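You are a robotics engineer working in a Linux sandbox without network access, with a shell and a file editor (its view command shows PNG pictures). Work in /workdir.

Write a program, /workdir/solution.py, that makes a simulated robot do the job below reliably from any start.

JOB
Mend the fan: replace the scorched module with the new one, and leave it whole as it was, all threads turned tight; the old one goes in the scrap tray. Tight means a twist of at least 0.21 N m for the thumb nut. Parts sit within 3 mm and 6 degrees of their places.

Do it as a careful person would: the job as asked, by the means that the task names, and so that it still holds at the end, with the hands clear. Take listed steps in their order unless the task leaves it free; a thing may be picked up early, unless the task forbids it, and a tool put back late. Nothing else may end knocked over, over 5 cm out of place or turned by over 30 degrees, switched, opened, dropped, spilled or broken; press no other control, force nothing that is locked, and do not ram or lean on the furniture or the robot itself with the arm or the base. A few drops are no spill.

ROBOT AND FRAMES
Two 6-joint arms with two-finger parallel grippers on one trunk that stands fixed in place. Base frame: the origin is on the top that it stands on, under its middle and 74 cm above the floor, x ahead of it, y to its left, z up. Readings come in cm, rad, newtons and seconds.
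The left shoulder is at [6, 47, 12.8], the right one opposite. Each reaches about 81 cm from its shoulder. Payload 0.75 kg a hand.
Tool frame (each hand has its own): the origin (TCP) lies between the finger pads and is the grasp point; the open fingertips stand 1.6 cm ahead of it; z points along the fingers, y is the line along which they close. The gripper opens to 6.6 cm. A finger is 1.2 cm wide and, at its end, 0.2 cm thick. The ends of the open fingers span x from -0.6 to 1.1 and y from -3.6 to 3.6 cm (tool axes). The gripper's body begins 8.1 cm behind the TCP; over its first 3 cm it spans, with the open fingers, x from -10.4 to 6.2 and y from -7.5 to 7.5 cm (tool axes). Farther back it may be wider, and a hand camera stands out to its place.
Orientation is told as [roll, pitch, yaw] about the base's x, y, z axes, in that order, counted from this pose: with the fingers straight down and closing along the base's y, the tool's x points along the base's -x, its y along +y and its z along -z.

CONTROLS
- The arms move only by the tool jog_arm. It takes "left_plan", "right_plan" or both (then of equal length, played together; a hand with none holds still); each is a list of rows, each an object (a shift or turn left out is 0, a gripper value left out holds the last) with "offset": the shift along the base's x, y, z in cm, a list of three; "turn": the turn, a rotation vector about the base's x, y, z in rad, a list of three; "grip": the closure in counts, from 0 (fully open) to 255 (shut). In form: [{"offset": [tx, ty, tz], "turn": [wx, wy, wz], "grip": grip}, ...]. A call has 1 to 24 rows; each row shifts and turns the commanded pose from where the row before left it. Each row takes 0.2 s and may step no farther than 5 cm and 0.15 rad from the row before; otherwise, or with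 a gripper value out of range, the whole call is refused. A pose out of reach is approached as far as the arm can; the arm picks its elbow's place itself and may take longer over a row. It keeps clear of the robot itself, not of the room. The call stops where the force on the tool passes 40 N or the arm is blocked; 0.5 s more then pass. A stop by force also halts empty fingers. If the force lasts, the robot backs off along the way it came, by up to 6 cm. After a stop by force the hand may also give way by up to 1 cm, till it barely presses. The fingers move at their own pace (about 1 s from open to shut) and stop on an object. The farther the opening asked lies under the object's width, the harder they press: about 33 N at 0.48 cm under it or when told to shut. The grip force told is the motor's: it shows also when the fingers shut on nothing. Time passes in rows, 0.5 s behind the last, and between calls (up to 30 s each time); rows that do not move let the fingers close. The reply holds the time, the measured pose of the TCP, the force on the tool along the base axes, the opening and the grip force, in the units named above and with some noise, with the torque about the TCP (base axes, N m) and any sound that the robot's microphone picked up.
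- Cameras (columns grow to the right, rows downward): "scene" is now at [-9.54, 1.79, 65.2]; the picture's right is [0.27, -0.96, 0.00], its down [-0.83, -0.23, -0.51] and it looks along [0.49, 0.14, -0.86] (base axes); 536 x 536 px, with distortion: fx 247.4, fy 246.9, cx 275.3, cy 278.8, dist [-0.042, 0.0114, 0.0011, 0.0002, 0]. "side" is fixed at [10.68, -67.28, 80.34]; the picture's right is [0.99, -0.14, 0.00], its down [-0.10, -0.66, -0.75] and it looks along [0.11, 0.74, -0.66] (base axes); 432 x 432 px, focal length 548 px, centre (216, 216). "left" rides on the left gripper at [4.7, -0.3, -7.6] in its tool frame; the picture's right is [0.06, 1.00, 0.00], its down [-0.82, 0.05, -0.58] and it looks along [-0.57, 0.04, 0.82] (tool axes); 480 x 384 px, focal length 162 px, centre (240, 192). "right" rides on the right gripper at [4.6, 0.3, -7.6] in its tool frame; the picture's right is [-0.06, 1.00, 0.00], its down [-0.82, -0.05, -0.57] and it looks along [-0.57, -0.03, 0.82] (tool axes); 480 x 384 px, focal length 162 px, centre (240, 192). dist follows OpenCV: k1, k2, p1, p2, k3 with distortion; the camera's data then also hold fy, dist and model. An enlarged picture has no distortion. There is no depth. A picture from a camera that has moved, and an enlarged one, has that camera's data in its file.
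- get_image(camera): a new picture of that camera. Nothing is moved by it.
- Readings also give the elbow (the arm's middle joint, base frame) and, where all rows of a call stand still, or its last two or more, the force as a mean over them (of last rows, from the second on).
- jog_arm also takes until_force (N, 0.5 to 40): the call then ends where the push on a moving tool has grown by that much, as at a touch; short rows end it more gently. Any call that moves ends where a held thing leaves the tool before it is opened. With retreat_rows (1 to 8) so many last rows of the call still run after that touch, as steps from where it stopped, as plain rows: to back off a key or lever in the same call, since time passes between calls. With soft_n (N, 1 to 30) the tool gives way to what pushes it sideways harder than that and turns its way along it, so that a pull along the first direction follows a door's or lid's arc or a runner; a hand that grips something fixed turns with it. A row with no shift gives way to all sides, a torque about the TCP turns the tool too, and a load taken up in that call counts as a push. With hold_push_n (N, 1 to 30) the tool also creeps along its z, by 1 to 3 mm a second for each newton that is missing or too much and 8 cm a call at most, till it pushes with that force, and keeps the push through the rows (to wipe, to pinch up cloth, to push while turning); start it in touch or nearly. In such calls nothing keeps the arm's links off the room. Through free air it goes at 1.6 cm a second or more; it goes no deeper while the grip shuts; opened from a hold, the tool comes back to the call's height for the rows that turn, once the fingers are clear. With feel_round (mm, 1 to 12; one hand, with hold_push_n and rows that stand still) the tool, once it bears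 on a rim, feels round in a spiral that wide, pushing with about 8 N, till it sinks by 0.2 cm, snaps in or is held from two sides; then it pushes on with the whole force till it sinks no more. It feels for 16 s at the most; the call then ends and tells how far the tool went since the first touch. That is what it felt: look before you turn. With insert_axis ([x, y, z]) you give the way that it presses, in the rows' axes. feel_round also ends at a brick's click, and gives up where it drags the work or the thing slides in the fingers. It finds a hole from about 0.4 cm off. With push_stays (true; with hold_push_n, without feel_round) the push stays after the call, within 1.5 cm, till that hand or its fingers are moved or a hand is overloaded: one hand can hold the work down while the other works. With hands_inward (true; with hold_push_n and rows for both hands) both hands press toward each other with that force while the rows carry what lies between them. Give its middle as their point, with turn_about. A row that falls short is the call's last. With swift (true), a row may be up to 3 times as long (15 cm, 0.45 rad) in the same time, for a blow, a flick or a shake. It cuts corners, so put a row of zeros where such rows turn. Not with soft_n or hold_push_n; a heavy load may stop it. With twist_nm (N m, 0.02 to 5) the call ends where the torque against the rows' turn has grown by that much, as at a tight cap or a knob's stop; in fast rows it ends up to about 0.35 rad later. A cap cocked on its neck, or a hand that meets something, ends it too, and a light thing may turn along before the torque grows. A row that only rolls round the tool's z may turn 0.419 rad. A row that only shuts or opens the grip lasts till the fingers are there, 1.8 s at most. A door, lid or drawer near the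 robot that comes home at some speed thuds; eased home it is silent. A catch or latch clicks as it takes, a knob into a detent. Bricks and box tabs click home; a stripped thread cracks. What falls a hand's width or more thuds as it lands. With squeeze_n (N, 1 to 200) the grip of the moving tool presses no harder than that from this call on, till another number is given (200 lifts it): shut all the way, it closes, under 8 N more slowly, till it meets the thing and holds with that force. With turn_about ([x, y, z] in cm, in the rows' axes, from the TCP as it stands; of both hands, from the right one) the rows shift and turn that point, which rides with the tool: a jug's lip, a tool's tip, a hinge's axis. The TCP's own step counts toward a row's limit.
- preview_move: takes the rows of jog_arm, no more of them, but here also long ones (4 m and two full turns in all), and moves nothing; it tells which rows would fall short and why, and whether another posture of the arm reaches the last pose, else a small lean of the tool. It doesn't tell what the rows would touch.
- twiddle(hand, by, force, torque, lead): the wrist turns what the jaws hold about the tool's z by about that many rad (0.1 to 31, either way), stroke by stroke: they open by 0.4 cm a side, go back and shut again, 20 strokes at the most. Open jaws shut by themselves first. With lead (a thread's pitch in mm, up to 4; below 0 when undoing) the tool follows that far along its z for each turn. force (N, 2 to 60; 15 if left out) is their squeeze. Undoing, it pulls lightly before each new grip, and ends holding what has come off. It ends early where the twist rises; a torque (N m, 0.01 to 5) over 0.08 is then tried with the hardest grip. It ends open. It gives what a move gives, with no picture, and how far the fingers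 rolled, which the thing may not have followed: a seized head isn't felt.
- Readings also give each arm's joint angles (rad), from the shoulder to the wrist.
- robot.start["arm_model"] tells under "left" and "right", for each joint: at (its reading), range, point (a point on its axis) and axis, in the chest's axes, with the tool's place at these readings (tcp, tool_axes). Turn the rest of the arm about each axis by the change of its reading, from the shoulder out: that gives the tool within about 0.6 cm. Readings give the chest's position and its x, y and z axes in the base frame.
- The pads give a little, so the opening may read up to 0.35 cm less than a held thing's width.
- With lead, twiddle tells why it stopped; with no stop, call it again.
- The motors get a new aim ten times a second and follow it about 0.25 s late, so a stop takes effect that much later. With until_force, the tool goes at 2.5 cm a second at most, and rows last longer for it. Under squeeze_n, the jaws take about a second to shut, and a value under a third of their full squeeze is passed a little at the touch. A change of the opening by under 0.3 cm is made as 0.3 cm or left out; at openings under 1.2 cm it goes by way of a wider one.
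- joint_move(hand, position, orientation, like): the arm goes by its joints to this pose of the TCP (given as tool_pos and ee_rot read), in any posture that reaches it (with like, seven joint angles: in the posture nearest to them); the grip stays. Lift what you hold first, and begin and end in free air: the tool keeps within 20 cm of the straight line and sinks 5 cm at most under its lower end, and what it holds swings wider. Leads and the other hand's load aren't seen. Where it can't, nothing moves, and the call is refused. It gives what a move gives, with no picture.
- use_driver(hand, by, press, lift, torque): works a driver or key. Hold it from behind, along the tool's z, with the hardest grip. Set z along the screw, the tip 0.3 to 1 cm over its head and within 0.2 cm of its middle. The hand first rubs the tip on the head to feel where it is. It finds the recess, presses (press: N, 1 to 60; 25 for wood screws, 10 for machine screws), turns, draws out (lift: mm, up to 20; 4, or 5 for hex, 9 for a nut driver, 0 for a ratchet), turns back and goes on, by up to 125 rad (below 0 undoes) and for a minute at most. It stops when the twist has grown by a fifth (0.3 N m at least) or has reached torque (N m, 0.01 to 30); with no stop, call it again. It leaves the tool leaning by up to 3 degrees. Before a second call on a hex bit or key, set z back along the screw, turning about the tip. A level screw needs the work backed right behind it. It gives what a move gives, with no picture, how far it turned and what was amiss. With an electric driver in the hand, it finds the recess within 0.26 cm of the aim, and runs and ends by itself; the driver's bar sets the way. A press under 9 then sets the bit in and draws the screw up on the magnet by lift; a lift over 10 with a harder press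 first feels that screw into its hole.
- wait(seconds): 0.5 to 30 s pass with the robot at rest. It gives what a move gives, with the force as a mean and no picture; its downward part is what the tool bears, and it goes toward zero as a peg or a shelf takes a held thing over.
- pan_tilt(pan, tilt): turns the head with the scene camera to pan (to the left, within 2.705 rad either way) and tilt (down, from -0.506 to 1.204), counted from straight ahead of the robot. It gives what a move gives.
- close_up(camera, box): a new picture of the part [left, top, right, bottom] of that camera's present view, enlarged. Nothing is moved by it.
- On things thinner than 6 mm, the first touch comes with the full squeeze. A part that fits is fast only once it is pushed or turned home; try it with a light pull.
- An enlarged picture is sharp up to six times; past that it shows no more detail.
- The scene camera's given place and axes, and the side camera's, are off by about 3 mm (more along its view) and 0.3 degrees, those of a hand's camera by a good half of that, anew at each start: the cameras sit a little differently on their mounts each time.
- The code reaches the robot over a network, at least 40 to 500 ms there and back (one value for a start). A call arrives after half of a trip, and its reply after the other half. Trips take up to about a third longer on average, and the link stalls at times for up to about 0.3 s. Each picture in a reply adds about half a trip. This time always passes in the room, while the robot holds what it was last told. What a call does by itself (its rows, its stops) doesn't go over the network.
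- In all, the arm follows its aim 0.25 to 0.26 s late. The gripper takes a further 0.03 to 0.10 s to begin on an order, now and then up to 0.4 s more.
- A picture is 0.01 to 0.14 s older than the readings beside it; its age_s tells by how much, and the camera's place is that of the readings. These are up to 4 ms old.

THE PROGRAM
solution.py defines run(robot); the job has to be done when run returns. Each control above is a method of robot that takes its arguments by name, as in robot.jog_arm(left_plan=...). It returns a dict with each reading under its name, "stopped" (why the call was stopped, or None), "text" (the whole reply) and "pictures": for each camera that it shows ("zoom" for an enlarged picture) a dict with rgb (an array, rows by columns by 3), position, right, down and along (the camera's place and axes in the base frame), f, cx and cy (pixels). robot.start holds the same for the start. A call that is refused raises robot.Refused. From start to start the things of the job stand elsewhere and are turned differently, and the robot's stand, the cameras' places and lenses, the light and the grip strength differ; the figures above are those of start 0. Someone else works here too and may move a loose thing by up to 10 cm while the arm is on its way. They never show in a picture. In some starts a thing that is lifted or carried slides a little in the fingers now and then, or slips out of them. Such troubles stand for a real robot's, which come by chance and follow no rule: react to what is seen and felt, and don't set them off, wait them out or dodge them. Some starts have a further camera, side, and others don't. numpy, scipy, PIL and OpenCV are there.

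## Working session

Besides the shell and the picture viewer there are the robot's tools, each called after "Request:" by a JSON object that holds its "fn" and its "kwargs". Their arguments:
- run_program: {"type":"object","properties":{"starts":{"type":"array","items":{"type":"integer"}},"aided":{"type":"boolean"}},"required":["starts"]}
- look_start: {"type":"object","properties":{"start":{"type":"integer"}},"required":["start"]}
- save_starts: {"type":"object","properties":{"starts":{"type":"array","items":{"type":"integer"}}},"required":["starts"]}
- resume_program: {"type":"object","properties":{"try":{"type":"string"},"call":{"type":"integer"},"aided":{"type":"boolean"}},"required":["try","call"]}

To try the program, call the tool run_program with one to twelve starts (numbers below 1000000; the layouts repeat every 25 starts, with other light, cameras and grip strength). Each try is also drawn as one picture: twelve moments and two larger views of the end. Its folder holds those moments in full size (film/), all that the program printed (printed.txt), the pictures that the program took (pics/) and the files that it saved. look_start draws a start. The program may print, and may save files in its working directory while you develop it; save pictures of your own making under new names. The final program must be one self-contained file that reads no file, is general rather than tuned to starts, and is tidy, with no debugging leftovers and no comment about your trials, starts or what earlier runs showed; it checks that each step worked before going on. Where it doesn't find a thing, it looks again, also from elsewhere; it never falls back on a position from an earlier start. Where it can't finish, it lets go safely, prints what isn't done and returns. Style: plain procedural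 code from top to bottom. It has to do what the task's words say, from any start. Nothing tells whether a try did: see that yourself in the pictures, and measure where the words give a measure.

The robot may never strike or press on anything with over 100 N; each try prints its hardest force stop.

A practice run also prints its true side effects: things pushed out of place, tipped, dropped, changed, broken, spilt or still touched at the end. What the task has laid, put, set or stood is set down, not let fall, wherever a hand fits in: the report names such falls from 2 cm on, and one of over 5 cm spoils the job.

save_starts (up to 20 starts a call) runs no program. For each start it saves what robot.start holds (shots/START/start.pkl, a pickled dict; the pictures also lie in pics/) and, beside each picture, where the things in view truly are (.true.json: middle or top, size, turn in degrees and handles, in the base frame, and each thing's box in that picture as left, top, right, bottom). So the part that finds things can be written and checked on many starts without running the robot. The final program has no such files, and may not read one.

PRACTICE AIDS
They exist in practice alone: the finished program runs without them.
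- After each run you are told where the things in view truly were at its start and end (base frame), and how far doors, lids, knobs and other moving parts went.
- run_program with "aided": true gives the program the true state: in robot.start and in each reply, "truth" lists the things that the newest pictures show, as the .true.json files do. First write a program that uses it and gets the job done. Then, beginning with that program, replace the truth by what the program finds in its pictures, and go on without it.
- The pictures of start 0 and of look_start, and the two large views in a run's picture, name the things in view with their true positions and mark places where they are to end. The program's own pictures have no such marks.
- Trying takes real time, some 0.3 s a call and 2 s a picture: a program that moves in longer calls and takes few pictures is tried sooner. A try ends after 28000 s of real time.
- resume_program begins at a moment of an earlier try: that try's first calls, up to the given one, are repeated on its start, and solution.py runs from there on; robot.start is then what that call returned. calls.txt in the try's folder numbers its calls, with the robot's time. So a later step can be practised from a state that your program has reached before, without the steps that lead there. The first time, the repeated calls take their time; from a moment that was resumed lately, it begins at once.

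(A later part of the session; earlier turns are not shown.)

```bash
cd /workdir && sed -n 1,420p c_job.py
```

```text
# ---------------------------------------------------------------- moving about

TRAVEL_HEIGHT, REST_HEIGHT = 18.5, 31.0
ROLL_LIMIT = 2.9
EASY_REACH, LOW_REACH = 49.0, 55.0
TOUCH = 7.5
SLANT, ASKEW = 0.73, 0.4


def from_shoulder(hand, point):
    """The distance and the direction of a point from a shoulder, seen from above."""
    way = point[..., :2] - state[hand]["points"][0, :2]
    return np.linalg.norm(way, axis=-1), np.arctan2(way[..., 1], way[..., 0])


def wrist_twist(hand):
    """How far the wrist is turned from the middle of its range, counter-clockwise as seen from above."""
    return wrap(read(hand, "ee_rot")[2] - from_shoulder(hand, read(hand, "tool_pos"))[1])


def hand_for(place, preferred):
    """The preferred hand if it reaches a place, or else the nearer one."""
    return min(HANDS, key=lambda hand: (max(from_shoulder(hand, place)[0], LOW_REACH), hand != preferred))


def highest(hand, position, axes):
    """The position, lowered as far as needed for the arm to reach it with some ease, and the joint angles about there."""
    spare = spin(from_shoulder(hand, position)[1]) @ [0.5, 0.0, 0.8]
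    for sink in np.arange(0.0, max(position[2] - 14.5, 0.1), 0.5):
        q = inverse(hand, position + spare - sink * UP, axes)
        if q is not None:
            return position - sink * UP, q
    raise Mishap(f"the {hand} arm cannot reach {np.round(position, 1)}")


def pose_for(hand, place, height, turn, lean=0.0):
    """The pose that brings the held part, or else the grasp point, to a height over a place and a turn against it."""
    hold = state[hand]["held"]["hold"] if state[hand]["held"] else np.zeros(6)
    yaw = spin(place[3] + turn - hold[3])
    position = place[:3] + height * UP - yaw @ hold[:3]
    wanted = axes = yaw @ matrix([hold[4], hold[5] + lean, 0.0]) @ FINGERS_DOWN
    for _ in range(3):
        axes = matrix(-wrist_axes(hand, highest(hand, position, axes)[1]) @ state[hand]["wrist_error"]) @ wanted
    return position, axes


def travel(hand, position, axes, within=0.06):
    """Go to a pose, with the other hand out of the way; unless it is close by, the way leads over everything on the table."""
    clear_off("right" if hand == "left" else "left")
    here, here_axes = tool_pose(hand)
    if np.hypot(*(position - here)[:2]) > 1.2 or np.linalg.norm(rotvec(axes @ here_axes.T)) > 0.3:
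        height = max(TRAVEL_HEIGHT, here[2], position[2])
        if height > here[2] + 0.5:
            move(hand, highest(hand, np.r_[here[:2], height], here_axes)[0], here_axes)
        move(hand, highest(hand, np.r_[position[:2], height], axes)[0], axes)
    settle(hand, highest(hand, position, axes)[0], axes, within)


def clear_off(hand):
    """Raise a hand and take it to its side, out of the head's view."""
    position, axes = tool_pose(hand)
    rest = np.r_[state[hand]["points"][0, :2] * [1.0, 0.86] + [23.0, 0.0], REST_HEIGHT]
    if np.linalg.norm(position - rest) < 9.0:
        return
    if position[2] < REST_HEIGHT - 1.0:
        raised = np.r_[position[:2], REST_HEIGHT]
        if inverse(hand, raised + 4 * UP, axes) is None:
            move(hand, highest(hand, np.r_[position[:2], max(position[2], TRAVEL_HEIGHT)], axes)[0], axes)
            raised, axes, _ = forward(hand, joints(hand) - [0.0, 0.22, 0.0, 0.0, 0.0, 0.0])
        move(hand, raised, axes)
    move(hand, rest, FINGERS_DOWN, 3.0)


def lower(hand, position, axes, step):
    """Go straight down to a pose in small steps, until something is in the way. Returns the height still missing."""
    stalls = 0
    for _ in range(60):
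        z = read(hand, "tool_pos")[2]
        way = min(z - position[2], step)
        if way < 0.1:
            break
        move(hand, np.r_[position[:2], z - way], axes)
        stalls = stalls + 1 if z - read(hand, "tool_pos")[2] < 0.4 * way else 0
        push = read(hand, "contact_force")[2]
        if push + 2.2 * stalls > TOUCH:
            press(hand, min(3.0 - push, 0.0))
            break
    return read(hand, "tool_pos")[2] - position[2]


def lift(hand, position, axes, step):
    """Go straight up to a pose in small steps."""
    for _ in range(30):
        z = read(hand, "tool_pos")[2]
        if z > position[2] - 0.1:
            return
        move(hand, np.r_[position[:2], min(z + step, position[2])], axes)
    raise Mishap("the hand is held down")


def set_grip(hand, opening):
    play(hand, [{"grip": int(255 * (1 - min(opening / FULL_OPENING, 1)))}])


def roll(hand, angle, step, **options):
    """Turn the tool about its own axis, counter-clockwise as seen from above."""
    count = int(abs(angle) / step) + 1
    return play(hand, [{"turn": (state[hand]["aim"][1][:, 2] * -angle / count).tolist()}] * count, **options)


# ---------------------------------------------------------------- finding things

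WIDE_AREAS = np.array([[18.0, 17.0, 0.0], [22.0, -15.0, 0.0], [35.0, 30.0, 0.0], [5.0, 30.0, 0.0]])
SMALL_AREAS = np.array([[26.0, 12.0, 0.0], [10.0, 18.0, 0.0], [28.0, 32.0, 0.0], [26.0, -12.0, 0.0], [10.0, -18.0, 0.0]])


def new_site(name, shape, look, score, place=None):
    """A thing on the table: its shape, its look from afar, the contrast score that it has to reach and its place (x, y, z, yaw)."""
    return {"name": name, "shape": shape, "look": look, "score": score, "place": place, "home": None}


def overhead_view(middle, reach):
    """A picture of a part of the table from a hand held high over it."""
    hand = hand_for(middle, state["worker"])
    distance, direction = from_shoulder(hand, middle)
    position = middle + spin(direction) @ [np.clip(distance, 22.0, 42.0) - distance, 0.0, REST_HEIGHT]
    travel(hand, position, spin(direction) @ FINGERS_DOWN, 1.0)
    return without_paper(hand_view(hand, NUT, np.r_[middle, 0.0], reach))


def guesses(site):
    """Places within reach where a thing seems to be, in one view after another: around its last place, then all over the table."""
    shape, last = site["look"], site["place"]
    searches = [(table_view, middle, 30.0) for middle in WIDE_AREAS] + [(overhead_view, middle, 13.0) for middle in SMALL_AREAS]
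    if last is not None:
        searches = [(viewer, np.r_[last[:2], 0.0], 13.0) for viewer in (table_view, overhead_view)] + searches
    for viewer, middle, reach in searches:
        for hand in HANDS:
            clear_off(hand)
        view = viewer(middle, reach + 4.0)
        found = [match(view, shape, place, 0.6, 0.1, 0.0) for place in candidates(view, shape, middle, reach)]
        for _, (place, *_), score in sorted(found, key=lambda each: -each[2]):
            nearest = min(from_shoulder(hand, place)[0] for hand in HANDS)
            if score > site["score"] and np.hypot(*place[:2]) > 9.0 and 14.0 < nearest < LOW_REACH + 1.5:
                yield place if last is None else np.r_[place[:3], last[3] + wrap(place[3] - last[3], 2 * np.pi / shape["folds"])]
    raise Mishap(f"the {site['name']} is not to be seen")


def observe(hand, site, reach, lean=0.002):
    """Measure a thing with a hand's camera. Returns its place and the tilt of the tool, or None if it is not there."""
    view = hand_view(hand, site["shape"], site["place"], reach + 1.2)
    values, score, share = fit(view, site["shape"], np.r_[site["place"], 0.0, 0.0], np.array([5.0, 5.0, 0.5, 0.3, lean, lean]),
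                               reach, 0.1 + 0.06 * reach, 0.4 + 7 * lean)
    return values if share > 0.48 and score + min(share, 0.75) > site["score"] + 0.55 else None


def look_down(hand, site, reach):
    """Measure a thing from travelling height, with the wrist straight."""
    place = site["place"]
    travel(hand, *pose_for(hand, np.r_[place[:2], 0.0, from_shoulder(hand, place)[1]], TRAVEL_HEIGHT, 0.0), 0.3)
    return observe(hand, site, reach, 0.01 if state[hand]["calibrated"] else 0.1)


def seek(site):
    """Look for a thing until a hand's camera bears a guess out."""
    for place in guesses(site):
        values = look_down(hand_for(place, state["worker"]), dict(site, place=place), 3.0)
        if values is not None:
            site["place"] = site["home"] = values[:4]
            return


def check_hold(hand):
    """Measure where the held part lies in the hand; it may have slid down. Returns whether it has been made out."""
    part = state[hand]["held"]
    view = hand_view(hand, part["shape"], part["hold"], 1.4, in_hand=True)
    for slide in (0.0, 0.6, 1.2, 1.8):
        values, _, share = fit(view, part["shape"], part["hold"] - [0.0, 0.0, slide, 0.0, 0.0, 0.0],
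                               np.array([0.5, 0.1, 0.5, 0.03, 0.003, 0.05]), 0.8, 0.0, 0.13)
        if share > 0.65:
            part["hold"] = values
            return True
    return False


def obstacles(site):
    """Points on top of the head's post and of the things that lie around a site."""
    points = [np.c_[circle(2.3, 12), np.full(13, REST_HEIGHT)]]
    for other in [state["fan"], state["tray"]] + [part["site"] for part in state["parts"]]:
        if other is not None and other is not site and other["place"] is not None:
            ridges = [np.linspace([*low[:2], high[2]], high, 9) for low, high in other["shape"]["blocks"]]
            points.append(placed(np.vstack([line["points"] for line in other["shape"]["outlines"]] + ridges), other["place"]))
    return np.vstack(points)


def awkwardness(hand, site, turns):
    """For each turn of the hand down at a site: how far it twists the wrist, and how near the hand comes to other things."""
    held = state[hand]["held"]
    yaws = site["place"][3] + np.array(turns) - (held["hold"][3] if held else 0.0)
    twists = np.abs(wrap(yaws - from_shoulder(hand, site["place"])[1]))
    around = obstacles(site) - site["place"][:3] - 2.0 * UP
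    gaps = np.array([min(np.maximum(low - points, points - high).max(axis=1).min() for low, high in HAND_BODY)
                     for points in (around @ spin(yaw) for yaw in yaws)])
    return 100 * (twists > ROLL_LIMIT) + twists + 5 * np.maximum(1.5 - gaps, 0.0)


def line_up(hand, site, heights, turns, lean=0.002, level=0, extra_cost=0.0):
    """Come down over a site, correcting by the hand's camera at each of the heights; it is sought anew if it has gone.

    Returns the turn chosen and the tilt of the tool as it was last seen.
    """
    turn, searches = None, 0
    for _ in range(14):
        if turn is None:
            turn = turns[np.argmin(awkwardness(hand, site, turns) + extra_cost)]
        travel(hand, *pose_for(hand, site["place"], heights[level], turn), 0.06 if level == len(heights) - 1 else 0.15)
        if state[hand]["held"] and not check_hold(hand):
            raise Mishap(f"the {state[hand]['held']['name']} lies askew in the fingers")
        values = observe(hand, site, 1.0 if level else 3.0, lean)
        shift = np.inf if values is None else np.hypot(*(values[:2] - site["place"][:2]))
        if values is not None:
            site.update(place=values[:4], home=values[:4] if site["home"] is None else site["home"])
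        elif level == 0:
            searches += 1
            if searches > 2:
                break
            seek(site)
        if shift > 0.7:
            level, turn = 0, None
        elif level < len(heights) - 1:
            level += 1
        else:
            return turn, values[4:]
    raise Mishap(f"the hand does not come into line with the {site['name']}")


def free_spot(part, hands, nearest=21.0):
    """A place on the bare table with room for a part, within the reach of these hands."""
    for hand in HANDS:
        clear_off(hand)
    fan, pitch, cells = state["fan"]["place"], 0.5, 80
    middle = np.r_[fan[:2] + np.mean([state[hand]["points"][0, :2] for hand in hands], axis=0), 0.0] / 2
    view = table_view(middle, cells * pitch)
    grey, warm = (flatten(view, view[channel], middle, 0.0, cells, pitch) for channel in ("grey", "warm"))
    bare = ((np.hypot(*np.gradient(grey)) + np.hypot(*np.gradient(warm)) < 0.06)
            & (np.abs(grey - np.nanmedian(grey)) < 0.6) & (np.abs(warm - np.nanmedian(warm)) < 0.1))
    room, headroom = (distance_transform_edt(np.pad(mask, 1))[1:-1, 1:-1] * pitch for mask in (bare, np.isfinite(grey)))
    spots = middle[:2] + np.dstack(np.meshgrid(*[np.arange(-cells, cells + 1) * pitch] * 2))
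    to_fan, direction = np.linalg.norm(spots - fan[:2], axis=2), from_shoulder(hands[0], spots)[1]
    margins = [headroom - 9, to_fan - 7 - part["span"], np.linalg.norm(spots, axis=2) - 7 - part["span"], spots[..., 0] + 5]
    for hand in hands:
        margins += [from_shoulder(hand, spots)[0] - nearest, LOW_REACH - 2 - from_shoulder(hand, spots)[0]]
    rows, columns = np.indices(room.shape)
    for x, y, radius in part["room"]:
        shift = (x + 1j * y) * np.exp(1j * direction) / pitch
        margins.append(map_coordinates(room, [rows + shift.imag, columns + shift.real], order=1) - radius)
    margin = np.min(margins, axis=0)
    merit = np.minimum(margin, 2.5) - 0.06 * np.abs(to_fan - 24) + 0.06 * np.minimum(headroom, 18)
    best = np.unravel_index(np.argmax(merit), margin.shape)
    if margin[best] < -1.0:
        raise Mishap(f"there is no room on the table for the {part['name']}")
    return np.r_[spots[best], 0.0, direction[best]]


# ---------------------------------------------------------------- calibration

def calibrate(hand, site):
    """Find how the camera sits on the hand, from the fingertips, and how the hand leans, from a thing that stands level."""
    arm = state[hand]
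    height = max(line["points"][:, 2].max() for line in site["shape"]["outlines"]) / 2 + 10.5
    set_grip(hand, FULL_OPENING)
    for twist in () if arm["calibrated"] else (0.0, 0.7, -0.7, 1.4, -1.4, 2.1):
        turn = from_shoulder(hand, site["place"])[1] + twist - site["place"][3]
        travel(hand, *pose_for(hand, site["place"], 20.0, turn), 0.5)
        view = dict(hand_view(hand, FINGERTIPS, np.zeros(4), 0.9, in_hand=True), hand=None)
        values, _, share = fit(view, FINGERTIPS, np.zeros(6), np.array([0.3, 0.3, 0.3, 0.01, 1.0, 1.0]), 0.7, 0.0, 0.13)
        if share > 0.85:
            arm["mount"] = (arm["mount"][0] - FINGERS_DOWN @ values[:3], arm["mount"][1])
            break
    _, tilt = line_up(hand, site, [height + 3.0], [0.0, np.pi], lean=0.1)
    arm["wrist_error"] += np.linalg.solve(wrist_axes(hand, joints(hand)), [*tilt, 0.0])
    for _ in range(3):
        rolls, readings = [], []
        for quarter in (0.0, np.pi / 2, np.pi):
            turn, tilt = line_up(hand, site, [height], quarter + np.array([0.0, -0.5, 0.5]), lean=0.02)
            rolls.append([1.0, np.exp(1j * (site["place"][3] + turn))])
            readings.append([complex(*site["place"][:2]), complex(*tilt)])
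        (steady, turning), misfit = np.linalg.lstsq(rolls, readings, rcond=None)[:2]
        if misfit[0] < 0.15 ** 2 and misfit[1] < 0.012 ** 2 and abs(turning[0]) < 0.3:
            arm["wrist_error"] += np.linalg.solve(wrist_axes(hand, joints(hand)), [steady[1].real, steady[1].imag, 0.0])
            skew = FINGERS_DOWN @ matrix([turning[1].real, turning[1].imag, 0.0]) @ FINGERS_DOWN
            arm["mount"] = (skew @ arm["mount"][0] - FINGERS_DOWN @ [turning[0].real, turning[0].imag, 0.0], arm["mount"][1] @ skew.T)
            break
    arm["calibrated"] = True


# ---------------------------------------------------------------- handling parts

def describe_parts():
    """The thumb nut, the head, the scorched module and the new one.

    ways: for each way that a part can lie, right way up first, its shape and the width and height at which it is gripped
    look: its shape as seen from afar
    stud_seat: the height at which it comes to rest on the stud
    grip_turns: the turns of the hand against it that leave the fingers room on the fan
    span, room: how far the hand with it juts out, and the discs (x, y, radius) that it needs on the table
    face, smooth: lines across its top, and the most that the brightness changes along them unless it is upturned
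    middle, depth: the height of its middle lying and on edge, and how far behind that the grasp point is when it is turned over
    """
    disc, blades = [(0.0, 0.0, 4.5)], [(x, -5.0, 2.8) for x in (-6.5, -3.0, 0.0, 3.0, 6.5)]
    nut = dict(name="thumb nut", look=LOOSE_NUT, stud_seat=NUT_ON_TIP, grip_turns=np.arange(4) * np.pi / 2,
               ways=[dict(shape=NUT, width=2.95, grasp_height=2.1), dict(shape=UPTURNED_NUT, width=2.95, grasp_height=1.75)],
               span=7.0, room=disc, face=NUT_FACE, smooth=0.14, middle=(0.79, 1.5), depth=1.2)
    head = dict(name="fan head", look=LOOSE_HEAD, stud_seat=HEAD_SEAT, grip_turns=np.array([np.pi / 2, -np.pi / 2]),
                ways=[dict(shape=HEAD, width=5.35, grasp_height=4.0), dict(shape=UPTURNED_HEAD, width=4.35, grasp_height=4.6)],
                span=9.0, room=[(0.0, 0.0, 5.5)] + blades, face=HEAD_FACE, smooth=0.3, middle=(2.22, 2.2), depth=0.8)
    modules = [dict(name=name, look=shape, stud_seat=MODULE_SEAT, grip_turns=np.array([0.0, np.pi]),
                    ways=[dict(shape=shape, width=4.35, grasp_height=1.25)], span=6.0, room=disc)
               for name, shape in (("scorched module", OLD_MODULE), ("new module", NEW_MODULE))]
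    return [dict(part, **part["ways"][0], site=None, seat=0.0, last=None, tried=[]) for part in [nut, head] + modules]


def site_for(part, place):
    return new_site(part["name"], part["shape"], part["look"], 0.55, place)


def record(part, site, seat=0.0):
    """Note at which site and height a part lies, and what the fan looks like then."""
    fan = state["fan"]
    part.update(site=site, seat=seat)
    layers = sorted(((each["shape"], each["seat"]) for each in state["parts"] if each["site"] is fan), key=lambda layer: layer[1])
    fan["shape"] = fan["look"] = stack((FOOT, 0.0), *(layers[1:] or layers))


def grasp(hand, part, height):
    """Shut the fingers on a part whose underside lies this far below the grasp point."""
    set_grip(hand, 0.0)
    if not grips(hand, part):
        raise Mishap(f"the fingers have missed the {part['name']}")
    part["hold"] = np.array([0.0, 0.0, -height, 0.0, 0.0, 0.0])
    state[hand]["held"] = part


def let_go(hand):
    part, state[hand]["held"] = state[hand]["held"], None
    if part:
        part["last"] = np.r_[read(hand, "tool_pos")[:2], 0.0, 0.0]
    set_grip(hand, read(hand, "grip_width") + 1.6)


def take(hand, part):
    """Grip a part where it lies and raise it straight up, clear of the stud if it is on it.

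    A flat part is gripped as deep as the fingertips can go beside it. A grip that has failed is not the first choice again.
    """
    site, seat, fan, folds = part["site"], part["seat"], state["fan"], part["shape"]["folds"]
    turns = part["grip_turns"] if site is fan or folds == 1 else np.arange(folds) * 2 * np.pi / folds
    cost = 2.0 * np.array([part["tried"].count(turn) for turn in turns]) + (awkwardness(hand, fan, turns) if folds == 1 else 0.0)
    part["tried"].append(turns[np.argmin(awkwardness(hand, site, turns) + cost)])
    if site is not fan:
        part.update(site=None, last=site["place"])
    set_grip(hand, part["width"] + 1.8)
    spare = max(FINGER_LENGTH + 0.4 - part["grasp_height"], 0.0)
    height = seat + part["grasp_height"] + spare
    turn, _ = line_up(hand, site, [max(height + 7.0, 15.0), height + 2.6, height], turns, 0.01, extra_cost=cost)
    position, axes = pose_for(hand, site["place"], height, turn)
    settle(hand, position, axes)
    if spare:
        lower(hand, position - spare * UP, axes, 0.2)
    grasp(hand, part, read(hand, "tool_pos")[2] - site["place"][2] - seat)
    part["hold"][3], part["tried"] = wrap(-turn, 2 * np.pi / folds), []
    record(part, None)
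    lift(hand, position + (STUD_TOP - seat + 0.8 if site is fan else 1.5) * UP, axes, 0.5)


def lies_at(hand, part, place):
    """Whether the hand's camera sees a part at this place."""
    values = observe(hand, dict(site_for(part, place), score=0.4), 1.0)
    return values is not None and np.hypot(*(values[:2] - place[:2])) < 0.8 and abs(values[2] - place[2]) < 0.45


def set_down(hand, place):
    """Lower the held part at a place until it rests there, let go and see that it lies there."""
    part = state[hand]["held"]
    travel(hand, *pose_for(hand, place, 4.0, 0.0), 0.2)
    check_hold(hand)
    position, axes = pose_for(hand, place, 0.0, 0.0)
    lower(hand, position + 1.0 * UP, axes, 0.6)
    if not 0.1 < lower(hand, position - 1.5 * UP, axes, 0.25) < 2.8:
        raise Mishap(f"the {part['name']} does not come to rest on the table")
    let_go(hand)
    place = np.r_[place[:2], read(hand, "tool_pos")[2] - max(-part["hold"][2], FINGER_LENGTH), place[3]]
    lift(hand, position + 3.5 * UP, axes, 1.2)
    if not lies_at(hand, part, place):
        raise Mishap(f"the {part['name']} does not lie where it was put")
    record(part, site_for(part, place))


def put_on_stud(hand):
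    """Lower the held part over the stud's tip, trying all round if it does not go on, and let go of it on its seat."""
    part, fan = state[hand]["held"], state["fan"]
    depth = STUD_TOP - part["stud_seat"]
    turns = [0.0] if part["shape"]["folds"] == 1 else part["grip_turns"]
    for count, aside in enumerate(np.vstack([np.zeros((2, 2)), circle(0.2, 6)[1:]])):
        turns = [line_up(hand, fan, STUD_TOP + np.array([2.0, 0.6]), turns, level=min(count, 1))[0]]
        tip, axes = pose_for(hand, fan["place"] + [*aside, 0.0, 0.0], STUD_TOP, turns[0])
        settle(hand, tip + 0.6 * UP, axes, 0.04)
        if lower(hand, tip - min(depth, 0.8) * UP, axes, 0.2) < min(depth, 0.8) / 2 + 0.05:
            lower(hand, tip - (depth - 1.6) * UP, axes, 0.4)
            if 0.3 < lower(hand, tip - (depth + 0.8) * UP, axes, 0.2) < 1.25:
                break
        lift(hand, tip + 0.6 * UP, axes, 0.4)
    else:
        raise Mishap(f"the {part['name']} does not go onto the stud")
    let_go(hand)
    lift(hand, read(hand, "tool_pos") + 2.6 * UP, axes, 0.9)
    if not lies_at(hand, part, fan["place"] + [0.0, 0.0, part["stud_seat"], 0.0]):
        raise Mishap(f"the {part['name']} does not sit on the stud")
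```

```bash
cd /workdir && sed -n 420,740p c_job.py
```

```text
        raise Mishap(f"the {part['name']} does not sit on the stud")
    record(part, fan, part["stud_seat"])


# ---------------------------------------------------------------- parts that have slipped

def pointing_at(hand, aim, back, turn, lean):
    """The pose in which the hand, turned against a place and leaning toward its own x axis, points at it from so far back."""
    return pose_for(hand, aim + back * np.r_[spin(aim[3] + turn) @ [np.sin(lean), 0.0, np.cos(lean)], 0.0], 0.0, turn, lean)


def roll_over(hand, part, place, lean, before, after):
    """Grip a part about its middle, which is at one height before and at another after, roll the hand by half a turn and put it down."""
    position, axes = pointing_at(hand, place + np.r_[before * UP, 0.0], part["depth"], 0.0, lean)
    set_grip(hand, part["width"] + 2.4)
    travel(hand, position - 5.0 * axes[:, 2], axes, 0.3)
    settle(hand, position + 0.5 * UP, axes, 0.1)
    lower(hand, position, axes, 0.2)
    grasp(hand, part, 0.0)
    move(hand, position + 9.0 * UP, axes, 1.0)
    position, axes = pointing_at(hand, place + np.r_[after * UP, 0.0], part["depth"], np.pi, -1.1 * lean)
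    move(hand, position + 9.0 * UP, axes)
    settle(hand, position + 2.0 * UP, axes, 0.1)
    lower(hand, position - 1.0 * UP, axes, 0.2)
    let_go(hand)
    move(hand, read(hand, "tool_pos") - 7.0 * axes[:, 2], axes, 0.8)


def turn_upright(hand, part):
    """Carry an upturned part to where the hand has room to lean, stand it on edge there, turn it about and lay it down again."""
    strip = [(-x * np.cos(ASKEW), -x * np.sin(ASKEW), 4.0) for x in (5.0, 9.0, 13.0, 16.0)]
    spot = free_spot(dict(part, room=[(0.0, 0.0, 5.0)] + strip, span=13.0), [hand], 28.0)
    take(hand, part)
    set_down(hand, spot + [0.0, 0.0, 0.0, ASKEW - np.pi / 2])
    site = part["site"]
    overhead, (flat, on_edge) = site["place"], part["middle"]
    part.update(part["ways"][0], site=None, last=overhead)
    set_grip(hand, FULL_OPENING)
    for back in (10.0, 5.0):
        travel(hand, *pointing_at(hand, np.r_[site["place"][:3] + flat * UP, overhead[3]], back, -np.pi / 2, SLANT), 0.15)
        values = observe(hand, site, 2.0, 0.02)
        if values is None:
            raise Mishap(f"the {part['name']} is not where it was put")
        site["place"] = values[:4]
    slanted = np.r_[site["place"][:3], overhead[3] - np.pi / 2]
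    roll_over(hand, part, slanted, SLANT, flat, on_edge)
    roll_over(hand, dict(part, width=2 * flat), overhead, 0.0, on_edge, on_edge)
    roll_over(hand, part, slanted, SLANT, on_edge, flat)
    locate(part)


def free_hands():
    """Put down what the hands still hold, open them and raise them."""
    for hand in HANDS:
        part, (position, axes) = state[hand]["held"], tool_pose(hand)
        carrying = part and grips(hand, part)
        if carrying and part["site"]:
            lower(hand, position - 1.5 * UP, axes, 0.25)
        if not carrying or part["site"]:
            let_go(hand)
        if position[2] < TRAVEL_HEIGHT:
            lift(hand, highest(hand, np.r_[position[:2], TRAVEL_HEIGHT], axes)[0], axes, 0.8)
        if state[hand]["held"]:
            set_down(hand, free_spot(part, [hand]))


def shows_top(hand, part, place):
    """Whether a part lies right way up: its top is smooth where its underside has a step."""
    if "face" not in part:
        return True
    view = hand_view(hand, part["shape"], place, 1.2)
    profiles = sample(cv2.GaussianBlur(view["grey"], (0, 0), 1.0), project(view, placed(part["face"], place)))
    return np.median(np.ptp(profiles, axis=1)) < part["smooth"]


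def locate(part):
    """Find a part that has left the hand: it has dropped onto the stud or beside it, or lies on the table, either way up."""
    fan = state["fan"]
    part.update(part["ways"][0])
    seated = fan["place"] + [0.0, 0.0, part["stud_seat"], 0.0]
    if np.hypot(*(part["last"] - seated)[:2]) < 3.0:
        values = look_down(state["worker"], dict(site_for(part, seated), score=0.4), 2.0)
        if values is not None and np.linalg.norm(values[:3] - seated[:3]) < 0.55:
            return record(part, fan, part["stud_seat"])
        if values is not None:
            return record(part, dict(site_for(part, values[:4]), score=0.4))
    for place in guesses(site_for(part, part["last"])):
        hand = hand_for(place, state["worker"])
        for way in part["ways"]:
            part.update(way)
            values = look_down(hand, dict(site_for(part, place), score=0.92), 3.0)
            if values is not None and (way is not part["ways"][0] or shows_top(hand, part, values[:4])):
                return record(part, site_for(part, values[:4]))


# ---------------------------------------------------------------- the thumb nut

STROKE = 5.4
PITCH = 0.1
TIGHT, WRIST_FRICTION = 0.21, 0.08


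def grip_nut(hand, nut, twist):
    """Shut the fingers on the nut where it sits on the stud, with the wrist twisted so far from the middle of its range."""
    fan, height = state["fan"], nut["seat"] + nut["grasp_height"]
    position, axes = tool_pose(hand)
    near = np.linalg.norm(fan["place"][:3] + height * UP - position) < 1.2
    if near:
        lift(hand, np.r_[position[:2], fan["place"][2] + height], axes, 0.4)
        roll(hand, twist - wrist_twist(hand), 0.41)
    else:
        set_grip(hand, nut["width"] + 1.6)
    for _ in range(3):
        yaw = fan["place"][3]
        turn = from_shoulder(hand, fan["place"])[1] + twist - yaw
        line_up(hand, fan, [height + 3.0, height], [turn], 0.01, int(near))
        if abs(fan["place"][3] - yaw) < 0.15:
            break
    settle(hand, *pose_for(hand, fan["place"], height, turn), 0.04)
    grasp(hand, nut, nut["grasp_height"])


def bear_down(hand, force):
    """Press the fan onto the table by its nut, so that it does not turn along. Returns the push that has been added."""
    added = 0.0
    for _ in range(4):
        missing = min(force - read(hand, "contact_force")[2], 10.0, force + 10.0 - added)
        if missing > 1.5:
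            press(hand, missing)
            added += missing
    return added


def turn_nut(hand, nut, angle, step, force, **options):
    """Give the gripped nut one stroke. Returns whether the twist has ended it."""
    start, added = wrist_twist(hand), bear_down(hand, force)
    stopped = roll(hand, angle, step, **options)
    if not stopped:
        press(hand, -added)
    record(nut, nut["site"], np.clip(nut["seat"] + PITCH * (wrist_twist(hand) - start) / (2 * np.pi), NUT_SEAT, NUT_ON_TIP))
    return stopped


def unscrew(hand, nut):
    """Undo the nut until it can be raised without the fan coming along."""
    fan = state["fan"]
    for _ in range(16):
        grip_nut(hand, nut, -STROKE / 2)
        step, force = (0.1, 15.0) if nut["seat"] == NUT_SEAT else (0.3, 10.0)
        turn_nut(hand, nut, STROKE, step, force)
        if nut["seat"] == NUT_ON_TIP:
            position, axes = tool_pose(hand)
            record(nut, None)
            lift(hand, position + 1.2 * UP, axes, 0.4)
            values = observe(hand, fan, 1.0)
            if values is not None and values[2] < fan["place"][2] + 0.5:
                return
            record(nut, fan, NUT_ON_TIP)
            lower(hand, position - 0.5 * UP, axes, 0.3)
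        let_go(hand)
    raise Mishap("the thumb nut does not come off")


def tighten(hand, nut):
    """Turn the nut in small steps, reading the twist after each. Returns whether it has got tight.

    The readings hold the wrist's own friction too, and the fingers' if they slide down onto the head.
    """
    grip_nut(hand, nut, 0.3)
    height, added, twists = read(hand, "tool_pos")[2], bear_down(hand, 15.0), [0.0, 0.0]
    while len(twists) < 18 and np.mean(twists[-3:]) - WRIST_FRICTION < TIGHT + 0.09:
        roll(hand, -0.035, 0.02)
        twists.append(read(hand, "wrist_torque")[2])
    slid = read(hand, "tool_pos")[2] < height - 0.35
    press(hand, -added)
    let_go(hand)
    return np.convolve(twists, np.ones(3) / 3).max() - WRIST_FRICTION > TIGHT + 0.03 and not slid


def screw_down(nut):
    """Run the nut down until it bears, then tighten it."""
    hand = state["worker"]
    for _ in range(16):
        grip_nut(hand, nut, STROKE / 2)
        bears = turn_nut(hand, nut, -STROKE, 0.11, 12.0, twist_nm=0.1)
        let_go(hand)
        if bears and tighten(hand, nut):
            return
    raise Mishap("the thumb nut does not get tight")


def shift_fan(nut):
    """Carry the whole fan by its tight nut, just off the table, to the place where it was found or a little nearer to the arm."""
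    fan, hand = state["fan"], state["worker"]
    distance, direction = from_shoulder(hand, fan["home"])
    goal = fan["home"] + np.r_[spin(direction)[:, 0] * np.clip(EASY_REACH - distance, -3.8, 0.0), 0.0]
    grip_nut(hand, nut, 0.0)
    position, axes = tool_pose(hand)
    turn = read(hand, "ee_rot")[2] - fan["place"][3]
    lift(hand, position + 0.8 * UP, axes, 0.4)
    position, axes = pose_for(hand, goal, nut["seat"], turn)
    move(hand, position + 0.8 * UP, axes, 0.12)
    fan["place"] = goal
    settle(hand, position + 0.8 * UP, axes, 0.2)
    lower(hand, position - 1.0 * UP, axes, 0.25)
    let_go(hand)


# ---------------------------------------------------------------- the job

def survey(nut, rest):
    """Find the things, choose the hand that is to work on the fan, and draw the fan nearer if that hand hardly reaches it."""
    fan = state["fan"]
    for site in (fan, rest, state["tray"]):
        if site["place"] is None:
            site["place"] = next(guesses(site))
    hand = state["worker"] = min(HANDS, key=lambda each: from_shoulder(each, fan["place"])[0])
    calibrate(hand, fan)
    if from_shoulder(hand, fan["place"])[0] > EASY_REACH + 2.5:
        shift_fan(nut)
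        calibrate(hand, fan)


def has_arrived(part, goal):
    site = part["site"]
    if state["fan"] is site or state["fan"] is goal:
        return site is goal
    if goal is None:
        return site["place"][2] < 3.0
    return (np.abs((site["place"] - goal["place"])[:3] @ spin(goal["place"][3])) < [5.0, 3.5, 1.2]).all()


def bring(part, goal):
    """Bring a part onto the fan's stud, into the tray or, with no goal, onto the table; one hand may pass it to the other there."""
    fan, worker = state["fan"], state["worker"]
    receiver = hand_for(goal["place"], worker) if goal is state["tray"] else worker
    for _ in range(5):
        if has_arrived(part, goal):
            return
        hand = worker if part["site"] is fan else hand_for(part["site"]["place"], receiver)
        if not state[hand]["calibrated"]:
            calibrate(hand, part["site"])
        if part["shape"] is not part["ways"][0]["shape"]:
            turn_upright(hand, part)
            continue
        spot = free_spot(part, [receiver, hand]) if goal is None or hand != receiver else None
        if part["site"] is fan and part["shape"] is NUT:
            unscrew(hand, part)
        else:
            take(hand, part)
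        if spot is not None:
            set_down(hand, spot)
        elif goal is fan:
            put_on_stud(hand)
        else:
            turn, _ = line_up(hand, goal, [12.0], [np.pi / 2, -np.pi / 2])
            set_down(hand, goal["place"] + [0.0, 0.0, TRAY_FLOOR + 0.3, turn])
    raise Mishap(f"the {part['name']} has not come to its place")


def inspect(nut):
    """Look the whole fan over from above, and stand it back in its place if the work has drawn it away."""
    fan, hand = state["fan"], state["worker"]
    for _ in range(3):
        line_up(hand, fan, [TRAVEL_HEIGHT], [0.0, np.pi], 0.01)
        if not lies_at(hand, nut, fan["place"] + [0.0, 0.0, NUT_SEAT, 0.0]):
            raise Mishap("the thumb nut does not sit down on the head")
        away = fan["place"] - fan["home"]
        if np.hypot(*away[:2]) < 4.3 and abs(away[3]) < 0.3:
            return
        shift_fan(nut)
    raise Mishap("the fan does not stand in its place")


def recover():
    free_hands()
    for part in state["parts"]:
        if part["site"] is None:
            locate(part)


def persist(remedy, step, *arguments):
    """Do a step, starting it again after the remedy if something goes wrong. Returns whether it has been done."""
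    for attempt in range(8):
        try:
            if attempt:
                remedy()
            step(*arguments)
            return True
        except (Mishap, ValueError) as reason:
            print(f"Trouble: {reason}")
    return False


def run(robot):
    set_up(robot)
    nut, head, old, new = describe_parts()
    fan = new_site("fan", FOOT, FOOT, 0.62)
    rest = new_site("new module", MODULE_ON_REST, MODULE_ON_REST, 0.65)
    tray = new_site("scrap tray", TRAY, TRAY, 0.47)
    state.update(fan=fan, tray=tray, parts=[nut, head, old, new], worker=HANDS[0])
    for part, site, seat in ((old, fan, MODULE_SEAT), (head, fan, HEAD_SEAT), (nut, fan, NUT_SEAT), (new, rest, REST_TOP)):
        record(part, site, seat)
    steps = [("find the things", survey, nut, rest),
             ("take the thumb nut off", bring, nut, None),
             ("take the head off", bring, head, None),
             ("put the scorched module in the tray", bring, old, tray),
             ("put the new module on", bring, new, fan),
             ("put the head back", bring, head, fan),
             ("put the thumb nut back", bring, nut, fan),
             ("tighten the thumb nut", screw_down, nut),
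             ("check the mended fan", inspect, nut)]
    while steps and persist(recover, *steps[0][1:]):
        steps.pop(0)
    if steps:
        print("Not done: " + "; ".join(step[0] for step in steps))
    persist(free_hands, free_hands)
    for hand in HANDS:
        persist(free_hands, clear_off, hand)
```

```bash
cd /workdir && cat dbg.py && cat mk.sh sm.py tg.sh tq.sh mv.sh ed.py && ls
```

```text
import pickle, time, os, traceback
np.set_printoptions(precision=2, suppress=True, linewidth=200)
TRUTH, FITS, D = {}, [], dict(n=0, depth=0)
OUT = open('trace.txt', 'w'); LOG = open('moves.txt', 'w')
def say(*a):
    print(f"{D['n']:4d} {state['reading']['t']:6.1f}", ' ' * D['depth'], *a, file=OUT, flush=True)
def tru(*names):
    return ' '.join(f"{n.split()[-1] if 'module' not in n else n[:3]}={TRUTH[n].get('centre')}/{TRUTH[n].get('yaw')}{'T%d' % TRUTH[n]['tilt'] if TRUTH[n].get('tilt', 0) > 3 else ''}" for n in names if n in TRUTH)
ALL = ('stove fan foot', 'stove fan head', 'thumb nut', 'new module', 'scorched module')
_call = call
def call(name, **arguments):
    D['n'] += 1
    reply = _call(name, **arguments)
    for t in reply.get('truth') or []: TRUTH[t['name']] = t
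    if 'left_tool_pos' in reply:
        h = 'right' if 'right_plan' in arguments else 'left'
        rows = arguments.get(h + '_plan', [])
        LOG.write(f"{D['n']} {reply['t']} {name} {len(rows)} d {np.sum([r.get('offset', [0,0,0]) for r in rows], axis=0)} p {read(h,'tool_pos')} q6 {read(h,'joint angles')[6]} F {read(h,'contact_force')} Tz {read(h,'wrist_torque')[2]} w {read(h,'grip_width')}\n"); LOG.flush()
    extra = [l for l in reply.get('text', '').split('\n') if not l.startswith(('left_', 'right_', 'chest', 'head pan', 't:'))]
    if 'out of reach' in reply.get('text', ''): say('SHORT', [l[:200] for l in extra if 'out of reach' in l])
    if reply.get('stopped'): say('STOP', name, reply['stopped'][:150])
    elif name == 'jog_arm' and 'sound' in reply.get('text', ''): say('SOUND', extra)
    return reply
_play = play
JL = []
def play(hand, rows, **o):
    ok = False
    try:
        r = _play(hand, rows, **o); ok = not r
        return r
    finally:
        q = joints(hand)
        JL.append(dict(n=D['n'], hand=hand, ok=ok, q=q, aim=inverse(hand, *state[hand]['aim']), J=forward(hand, q)[2], F=read(hand, 'contact_force'), T=read(hand, 'wrist_torque'),
                       rows=len(rows), grip='grip' in rows[0], held=state[hand]['held'] and state[hand]['held']['name'], lean=state[hand]['lean'].copy(), t=state['reading']['t']))
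_fit = fit
def fit(view, shape, prior, doubt, *a):
    values, score, share = _fit(view, shape, prior, doubt, *a)
    d = values - prior
    say(f"fit#{len(FITS)} {len(shape['outlines'])} at", values[:3], f"d(mm) {d[:3]*10} dyaw {np.degrees(d[3]):.1f} tilt {np.degrees(values[4:])} sc {score:.2f} sh {share:.2f}")
    v = {k: x for k, x in view.items() if k not in ('rgb', 'grey', 'warm')}
    if v.get('held'): v['held'] = dict(v['held'])
    FITS.append(dict(n=D['n'], view=v, shape=shape, prior=prior.copy(), doubt=doubt, args=a, values=values.copy(), score=score, share=share,
                     mount={h: state[h]['mount'] for h in HANDS}, truth=dict(TRUTH)))
    return values, score, share
def _wrap(name, show=None, enter=True):
    f = globals()[name]
    def g(*a, **k):
        if enter: say('>', name, *[x['name'] for x in a if isinstance(x, dict) and 'name' in x])
        D['depth'] += 1
        try: r = f(*a, **k)
        finally: D['depth'] -= 1
        if show: say('<', name, show(r, *a))
        return r
    globals()[name] = g
def _pose(h): return f"tcp {read(h,'tool_pos')} F {read(h,'contact_force')} Tz {read(h,'wrist_torque')[2]}"
_guesses = guesses
def guesses(site):
    for p in _guesses(site):
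        say('guess', site['name'], p, tru(*ALL) if site['place'] is not None else ''); yield p
_candidates = candidates
VIEWS = []
def candidates(view, shape, middle, reach):
    VIEWS.append(dict(n=D['n'], view={k: x for k, x in view.items() if k not in ('rgb', 'grey', 'warm', 'held')}, shape=shape, middle=middle, reach=reach, truth=dict(TRUTH), mount={h: state[h]['mount'] for h in HANDS}))
    say('search', view['hand'] or 'scene', middle[:2], reach)
    return _candidates(view, shape, middle, reach)
_roll = roll
def roll(hand, angle, step, **o):
    r = _roll(hand, angle, step, **o)
    if abs(angle) < 0.1: say(f"step {angle:.3f} q6 {joints(hand)[5]:.3f} Tz {read(hand,'wrist_torque')[2]} Fz {read(hand,'contact_force')[2]} z {read(hand,'tool_pos')[2]}", tru('stove fan foot', 'thumb nut'))
    return r
_wrap('bear_down', lambda r, h, f: f"{r:.1f} " + _pose(h), False)
_wrap('free_spot', lambda r, *a: r, False)
_wrap('calibrate', lambda r, h, f: f"wrist {np.degrees(state[h]['wrist_error'])} mount {10*(state[h]['mount'][0]-state[h]['told_mount'][0])} {np.degrees(rotvec(state[h]['mount'][1].T@state[h]['told_mount'][1]))}")
_wrap('lower', lambda r, h, p, *a: f"left {r:.2f} side {10*(read(h,'tool_pos')-p)[:2]} " + _pose(h), False)
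_wrap('lift', lambda r, h, p, *a: f"side {10*(read(h,'tool_pos')-p)[:2]} " + _pose(h), False)
_wrap('grasp', lambda r, h, p, *a: f"{p['name']} w {read(h,'grip_width')} " + _pose(h) + ' ' + tru('stove fan foot', 'thumb nut'), False)
_wrap('turn_nut', lambda r, h, n, *a: f"{r} q6 {joints(h)[5]:.2f} seat {n['seat']:.2f} " + _pose(h), False)
_wrap('lies_at', lambda r, *a: r, False)
_wrap('recover', lambda r, *a: tru(*ALL))
_wrap('tighten', lambda r, *a: f"{r} " + tru('stove fan foot', 'thumb nut'))
_wrap('shows_top', lambda r, *a: r, False)
for _n in ('roll_over', 'locate', 'take', 'set_down', 'put_on_stud', 'unscrew', 'screw_down', 'shift_fan'): _wrap(_n, lambda r, *a: tru(*ALL))
def print(*a, _p=print, **k):
    _p(*a, **k)
    if not k: say('PRINT', *a)
_run = run
def run(robot):
    try: _run(robot)
    except Exception: print(traceback.format_exc()[-400:])
    say('END', tru(*ALL))
    pickle.dump(VIEWS, open('views.pkl', 'wb')); pickle.dump(FITS, open('fits.pkl', 'wb')); pickle.dump(JL, open('joints.pkl', 'wb'))
cat a_arm.py b_see.py c_job.py dbg.py > solution.py
import sys,re,glob,numpy as np
for run in sorted(glob.glob(f'runs/{sys.argv[1]}_start*'),key=lambda r:int(r.split('start')[1])):
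    L=open(run+'/trace.txt').read().split('\n')
    tz=[float(re.search(r'Tz (\S+)',l)[1]) for l in L if 'step -0.035' in l][-3:]
    sh=[float(l.split()[-1]) for l in L if 'fit#' in l]
    F=max(float(re.search(r'F \[(.*?)\]',l)[1].split()[2]) for l in open(run+'/moves.txt'))
    print(run[5:],'tz %.2f'%np.mean(tz or [0]),'Fmax',F,'guess',sum('guess' in l for l in L),'short',sum('SHORT' in l for l in L),'low fits',sum(s<.6 for s in sh),'grasps',sum('< grasp' in l for l in L),'lowers',sum('< lower' in l for l in L),[l.split()[0] for l in L if 'PRINT' in l])
#!/bin/sh
for r in "$@"; do echo -n "$r: "; W=200 ./tr.sh $r 0 9000 'fit#|lift' | grep -E "step -0.035|< tighten" | sed -E 's/step -0.035 //; s/=\[[^]]*\]//g' | awk '{printf "%s | ", $0} END {print ""}' | sed -E 's/q6 [-0-9.]+ //g; s/ z [0-9.]+//g; s/ foot\/[-0-9.]+//g; s/ nut\/[-0-9.]+//g; s/(^|\| )[0-9]+ Tz/|/g; s/ Fz ([0-9]+)\.[0-9]/(\1)/g; s/\| //g'; done
#!/bin/sh
# tq.sh RUN FROM TO grep-out part
W=250 ./tr.sh $1 $2 $3 "$4" | python -c "
import sys,re
keep='$5'.split(',')
for l in sys.stdin:
    for k in ('foot','head','nut','new','sco'):
        if k not in keep: l=re.sub(k+r'=\S* ?','',l)
    print(l.rstrip()[:150])"
#!/bin/sh
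# usage: mv.sh run from to
awk -v a=$2 -v b=$3 '$1+0>=a && $1+0<=b' runs/$1/moves.txt | grep -v close_up | sed -E 's/^([0-9]+) [0-9.]+ jog_arm/\1/; s/  */ /g; s/\[ /[/g; s/ \]/]/g'
def sub(fn, pairs):
    s=open(fn).read()
    for a,b in pairs:
        assert s.count(a)==1,(fn,s.count(a),a[:70])
        s=s.replace(a,b)
    open(fn,'w').write(s)
def between(fn,a,b,new):
    s=open(fn).read(); i=s.index(a); j=s.index(b,i)
    open(fn,'w').write(s[:i]+new+s[j:])
a_arm.py
b_see.py
c_job.py
dbg.py
dropview.py
ed.py
exp.py
exp2.py
exp3.py
exp_drop.py
exp_res.py
kin0.py
lib0.py
lib1.py
mk.sh
mont.py
moves.txt
mv.sh
off.py
old
pics
plot.py
refit.py
runs
shots
show.py
sm.py
solution.py
start0
summ.py
t1.py
t10.py
t11.py
t12.py
t2.py
t3.py
t4.py
t5.py
t6.py
t7.py
t8.py
t9.py
tfind.py
tg.sh
tile.py
tq.sh
tr.sh
trace.txt
ttray.py
v
vis0.py
```

```bash
cd /workdir && ls runs | tail -40; grep -n "PRINT\|STOP" runs/039_*/trace.txt runs/038_*/trace.txt | cut -c1-200
```

```text
031_start1006
032_start1006
033_start1020
034_start1006
035_start1006
036_start1020
037_start1031
037_start1032
037_start1033
037_start1034
037_start1035
037_start1036
037_start1037
037_start1038
037_start1039
037_start1040
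038_start1041
038_start1042
038_start1043
038_start1044
038_start1045
038_start1046
038_start1047
038_start1048
038_start1049
038_start1050
038_start1051
038_start1052
039_start1053
039_start1054
039_start1055
039_start1061
039_start1066
039_start1072
039_start1074
039_start1079
039_start1085
039_start1099
039_start1104
039_start1129
runs/039_start1053/trace.txt:200: 680  940.8    STOP jog_arm stopped in row 4 (left hand): the torque grew by the amount asked; the commanded pose is now the measured one
runs/039_start1054/trace.txt:244: 912 1195.8    STOP jog_arm stopped in row 4 (left hand): the torque grew by the amount asked; the commanded pose is now the measured one
runs/039_start1055/trace.txt:200: 693  840.9    STOP jog_arm stopped in row 3 (left hand): the torque grew by the amount asked; the commanded pose is now the measured one
runs/039_start1055/trace.txt:228: 750  892.7    STOP jog_arm stopped in row 2 (left hand): the torque grew by the amount asked; the commanded pose is now the measured one
runs/039_start1061/trace.txt:211: 799 1114.9    STOP jog_arm stopped in row 2 (left hand): the torque grew by the amount asked; the commanded pose is now the measured one
runs/039_start1066/trace.txt:169: 638  691.4  PRINT Trouble: the fan head does not sit on the stud
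runs/039_start1066/trace.txt:260: 961 1081.2    STOP jog_arm stopped in row 3 (left hand): the torque grew by the amount asked; the commanded pose is now the measured one
runs/039_start1072/trace.txt:200: 688  854.8    STOP jog_arm stopped in row 3 (left hand): the torque grew by the amount asked; the commanded pose is now the measured one
runs/039_start1074/trace.txt:208: 758  903.8    STOP jog_arm stopped in row 5 (left hand): the torque grew by the amount asked; the commanded pose is now the measured one
runs/039_start1079/trace.txt:20:  86  111.2   STOP jog_arm stopped in row 5 (right hand): the force on the tool passed its limit at 40 N (the readings are from after the stop); the commanded pose is n
runs/039_start1079/trace.txt:21:  86  111.2  PRINT Trouble: stopped in row 5 (right hand): the force on the tool passed its limit at 40 N (the readings are from after the stop); the commanded pose is 
runs/039_start1079/trace.txt:280:1098 1340.3    STOP jog_arm stopped in row 6 (right hand): the torque grew by the amount asked; the commanded pose is now the measured one
runs/039_start1079/trace.txt:308:1151 1389.8    STOP jog_arm stopped in row 2 (right hand): the torque grew by the amount asked; the commanded pose is now the measured one
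runs/039_start1085/trace.txt:200: 689  821.6    STOP jog_arm stopped in row 3 (left hand): the torque grew by the amount asked; the commanded pose is now the measured one
runs/039_start1099/trace.txt:210: 795  948.1    STOP jog_arm stopped in row 3 (left hand): the torque grew by the amount asked; the commanded pose is now the measured one
runs/039_start1104/trace.txt:13:  49   75.2  PRINT Trouble: the left hand does not get to [32.9  0.7 17.3]
runs/039_start1104/trace.txt:155: 634  864.4  PRINT Trouble: the fingers have missed the new module
runs/039_start1104/trace.txt:248:1002 1328.5    STOP jog_arm stopped in row 8 (left hand): the torque grew by the amount asked; the commanded pose is now the measured one
runs/039_start1104/trace.txt:286:1095 1448.8    STOP jog_arm stopped in row 17 (left hand): the torque grew by the amount asked; the commanded pose is now the measured one
runs/039_start1129/trace.txt:19:  85  106.1    STOP jog_arm stopped in row 1 (left hand): the force on the tool passed its limit at 40 N (the readings are from after the stop); the commanded pose is n
runs/039_start1129/trace.txt:20:  85  106.1  PRINT Trouble: stopped in row 1 (left hand): the force on the tool passed its limit at 40 N (the readings are from after the stop); the commanded pose is n
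runs/039_start1129/trace.txt:264:1010 1265.0    STOP jog_arm stopped in row 7 (left hand): the torque grew by the amount asked; the commanded pose is now the measured one
runs/038_start1041/trace.txt:203: 733 1202.8    STOP jog_arm stopped in row 3 (left hand): the torque grew by the amount asked; the commanded pose is now the measured one
runs/038_start1042/trace.txt:201: 712  853.2    STOP jog_arm stopped in row 3 (left hand): the torque grew by the amount asked; the commanded pose is now the measured one
runs/038_start1043/trace.txt:203: 741  877.4    STOP jog_arm stopped in row 3 (left hand): the torque grew by the amount asked; the commanded pose is now the measured one
runs/038_start1044/trace.txt:76: 271  401.3   STOP jog_arm stopped in row 9 (left hand): the held thing left the tool; the commanded pose is now the measured one
runs/038_start1044/trace.txt:77: 271  401.3  PRINT Trouble: stopped in row 9 (left hand): the held thing left the tool; the commanded pose is now the measured one
runs/038_start1044/trace.txt:142: 472  658.8  PRINT Trouble: the fan head does not lie where it was put
runs/038_start1044/trace.txt:270: 934 1363.2    STOP jog_arm stopped in row 3 (left hand): the torque grew by the amount asked; the commanded pose is now the measured one
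runs/038_start1045/trace.txt:206: 696  902.7    STOP jog_arm stopped in row 3 (left hand): the torque grew by the amount asked; the commanded pose is now the measured one
runs/038_start1046/trace.txt:114: 377  433.3   STOP jog_arm stopped in row 6 (left hand): the held thing left the tool; the commanded pose is now the measured one
runs/038_start1046/trace.txt:115: 377  433.3  PRINT Trouble: stopped in row 6 (left hand): the held thing left the tool; the commanded pose is now the measured one
runs/038_start1046/trace.txt:134: 400  463.9  PRINT Trouble: the left hand does not get to [ 3.6  8.9 15.1]
runs/038_start1046/trace.txt:152: 418  491.0  PRINT Trouble: the left hand does not get to [ 3.6  8.9 15.1]
runs/038_start1046/trace.txt:189: 522  604.5   STOP jog_arm stopped in row 5 (left hand): the held thing left the tool; the commanded pose is now the measured one
runs/038_start1046/trace.txt:190: 522  604.5  PRINT Trouble: stopped in row 5 (left hand): the held thing left the tool; the commanded pose is now the measured one
runs/038_start1046/trace.txt:278: 812  959.7    STOP jog_arm stopped in row 3 (left hand): the torque grew by the amount asked; the commanded pose is now the measured one
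runs/038_start1047/trace.txt:200: 728 1064.0    STOP jog_arm stopped in row 3 (left hand): the torque grew by the amount asked; the commanded pose is now the measured one
runs/038_start1048/trace.txt:207: 734 1019.5    STOP jog_arm stopped in row 3 (left hand): the torque grew by the amount asked; the commanded pose is now the measured one
runs/038_start1049/trace.txt:207: 773 1046.5    STOP jog_arm stopped in row 3 (left hand): the torque grew by the amount asked; the commanded pose is now the measured one
runs/038_start1050/trace.txt:202: 706  886.9    STOP jog_arm stopped in row 3 (left hand): the torque grew by the amount asked; the commanded pose is now the measured one
runs/038_start1050/trace.txt:228: 756  936.1    STOP jog_arm stopped in row 3 (left hand): the torque grew by the amount asked; the commanded pose is now the measured one
runs/038_start1051/trace.txt:199: 685 1031.3    STOP jog_arm stopped in row 3 (left hand): the torque grew by the amount asked; the commanded pose is now the measured one
runs/038_start1051/trace.txt:227: 740 1097.2    STOP jog_arm stopped in row 2 (left hand): the torque grew by the amount asked; the commanded pose is now the measured one
runs/038_start1052/trace.txt:201: 700  898.9    STOP jog_arm stopped in row 3 (left hand): the torque grew by the amount asked; the commanded pose is now the measured one
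```

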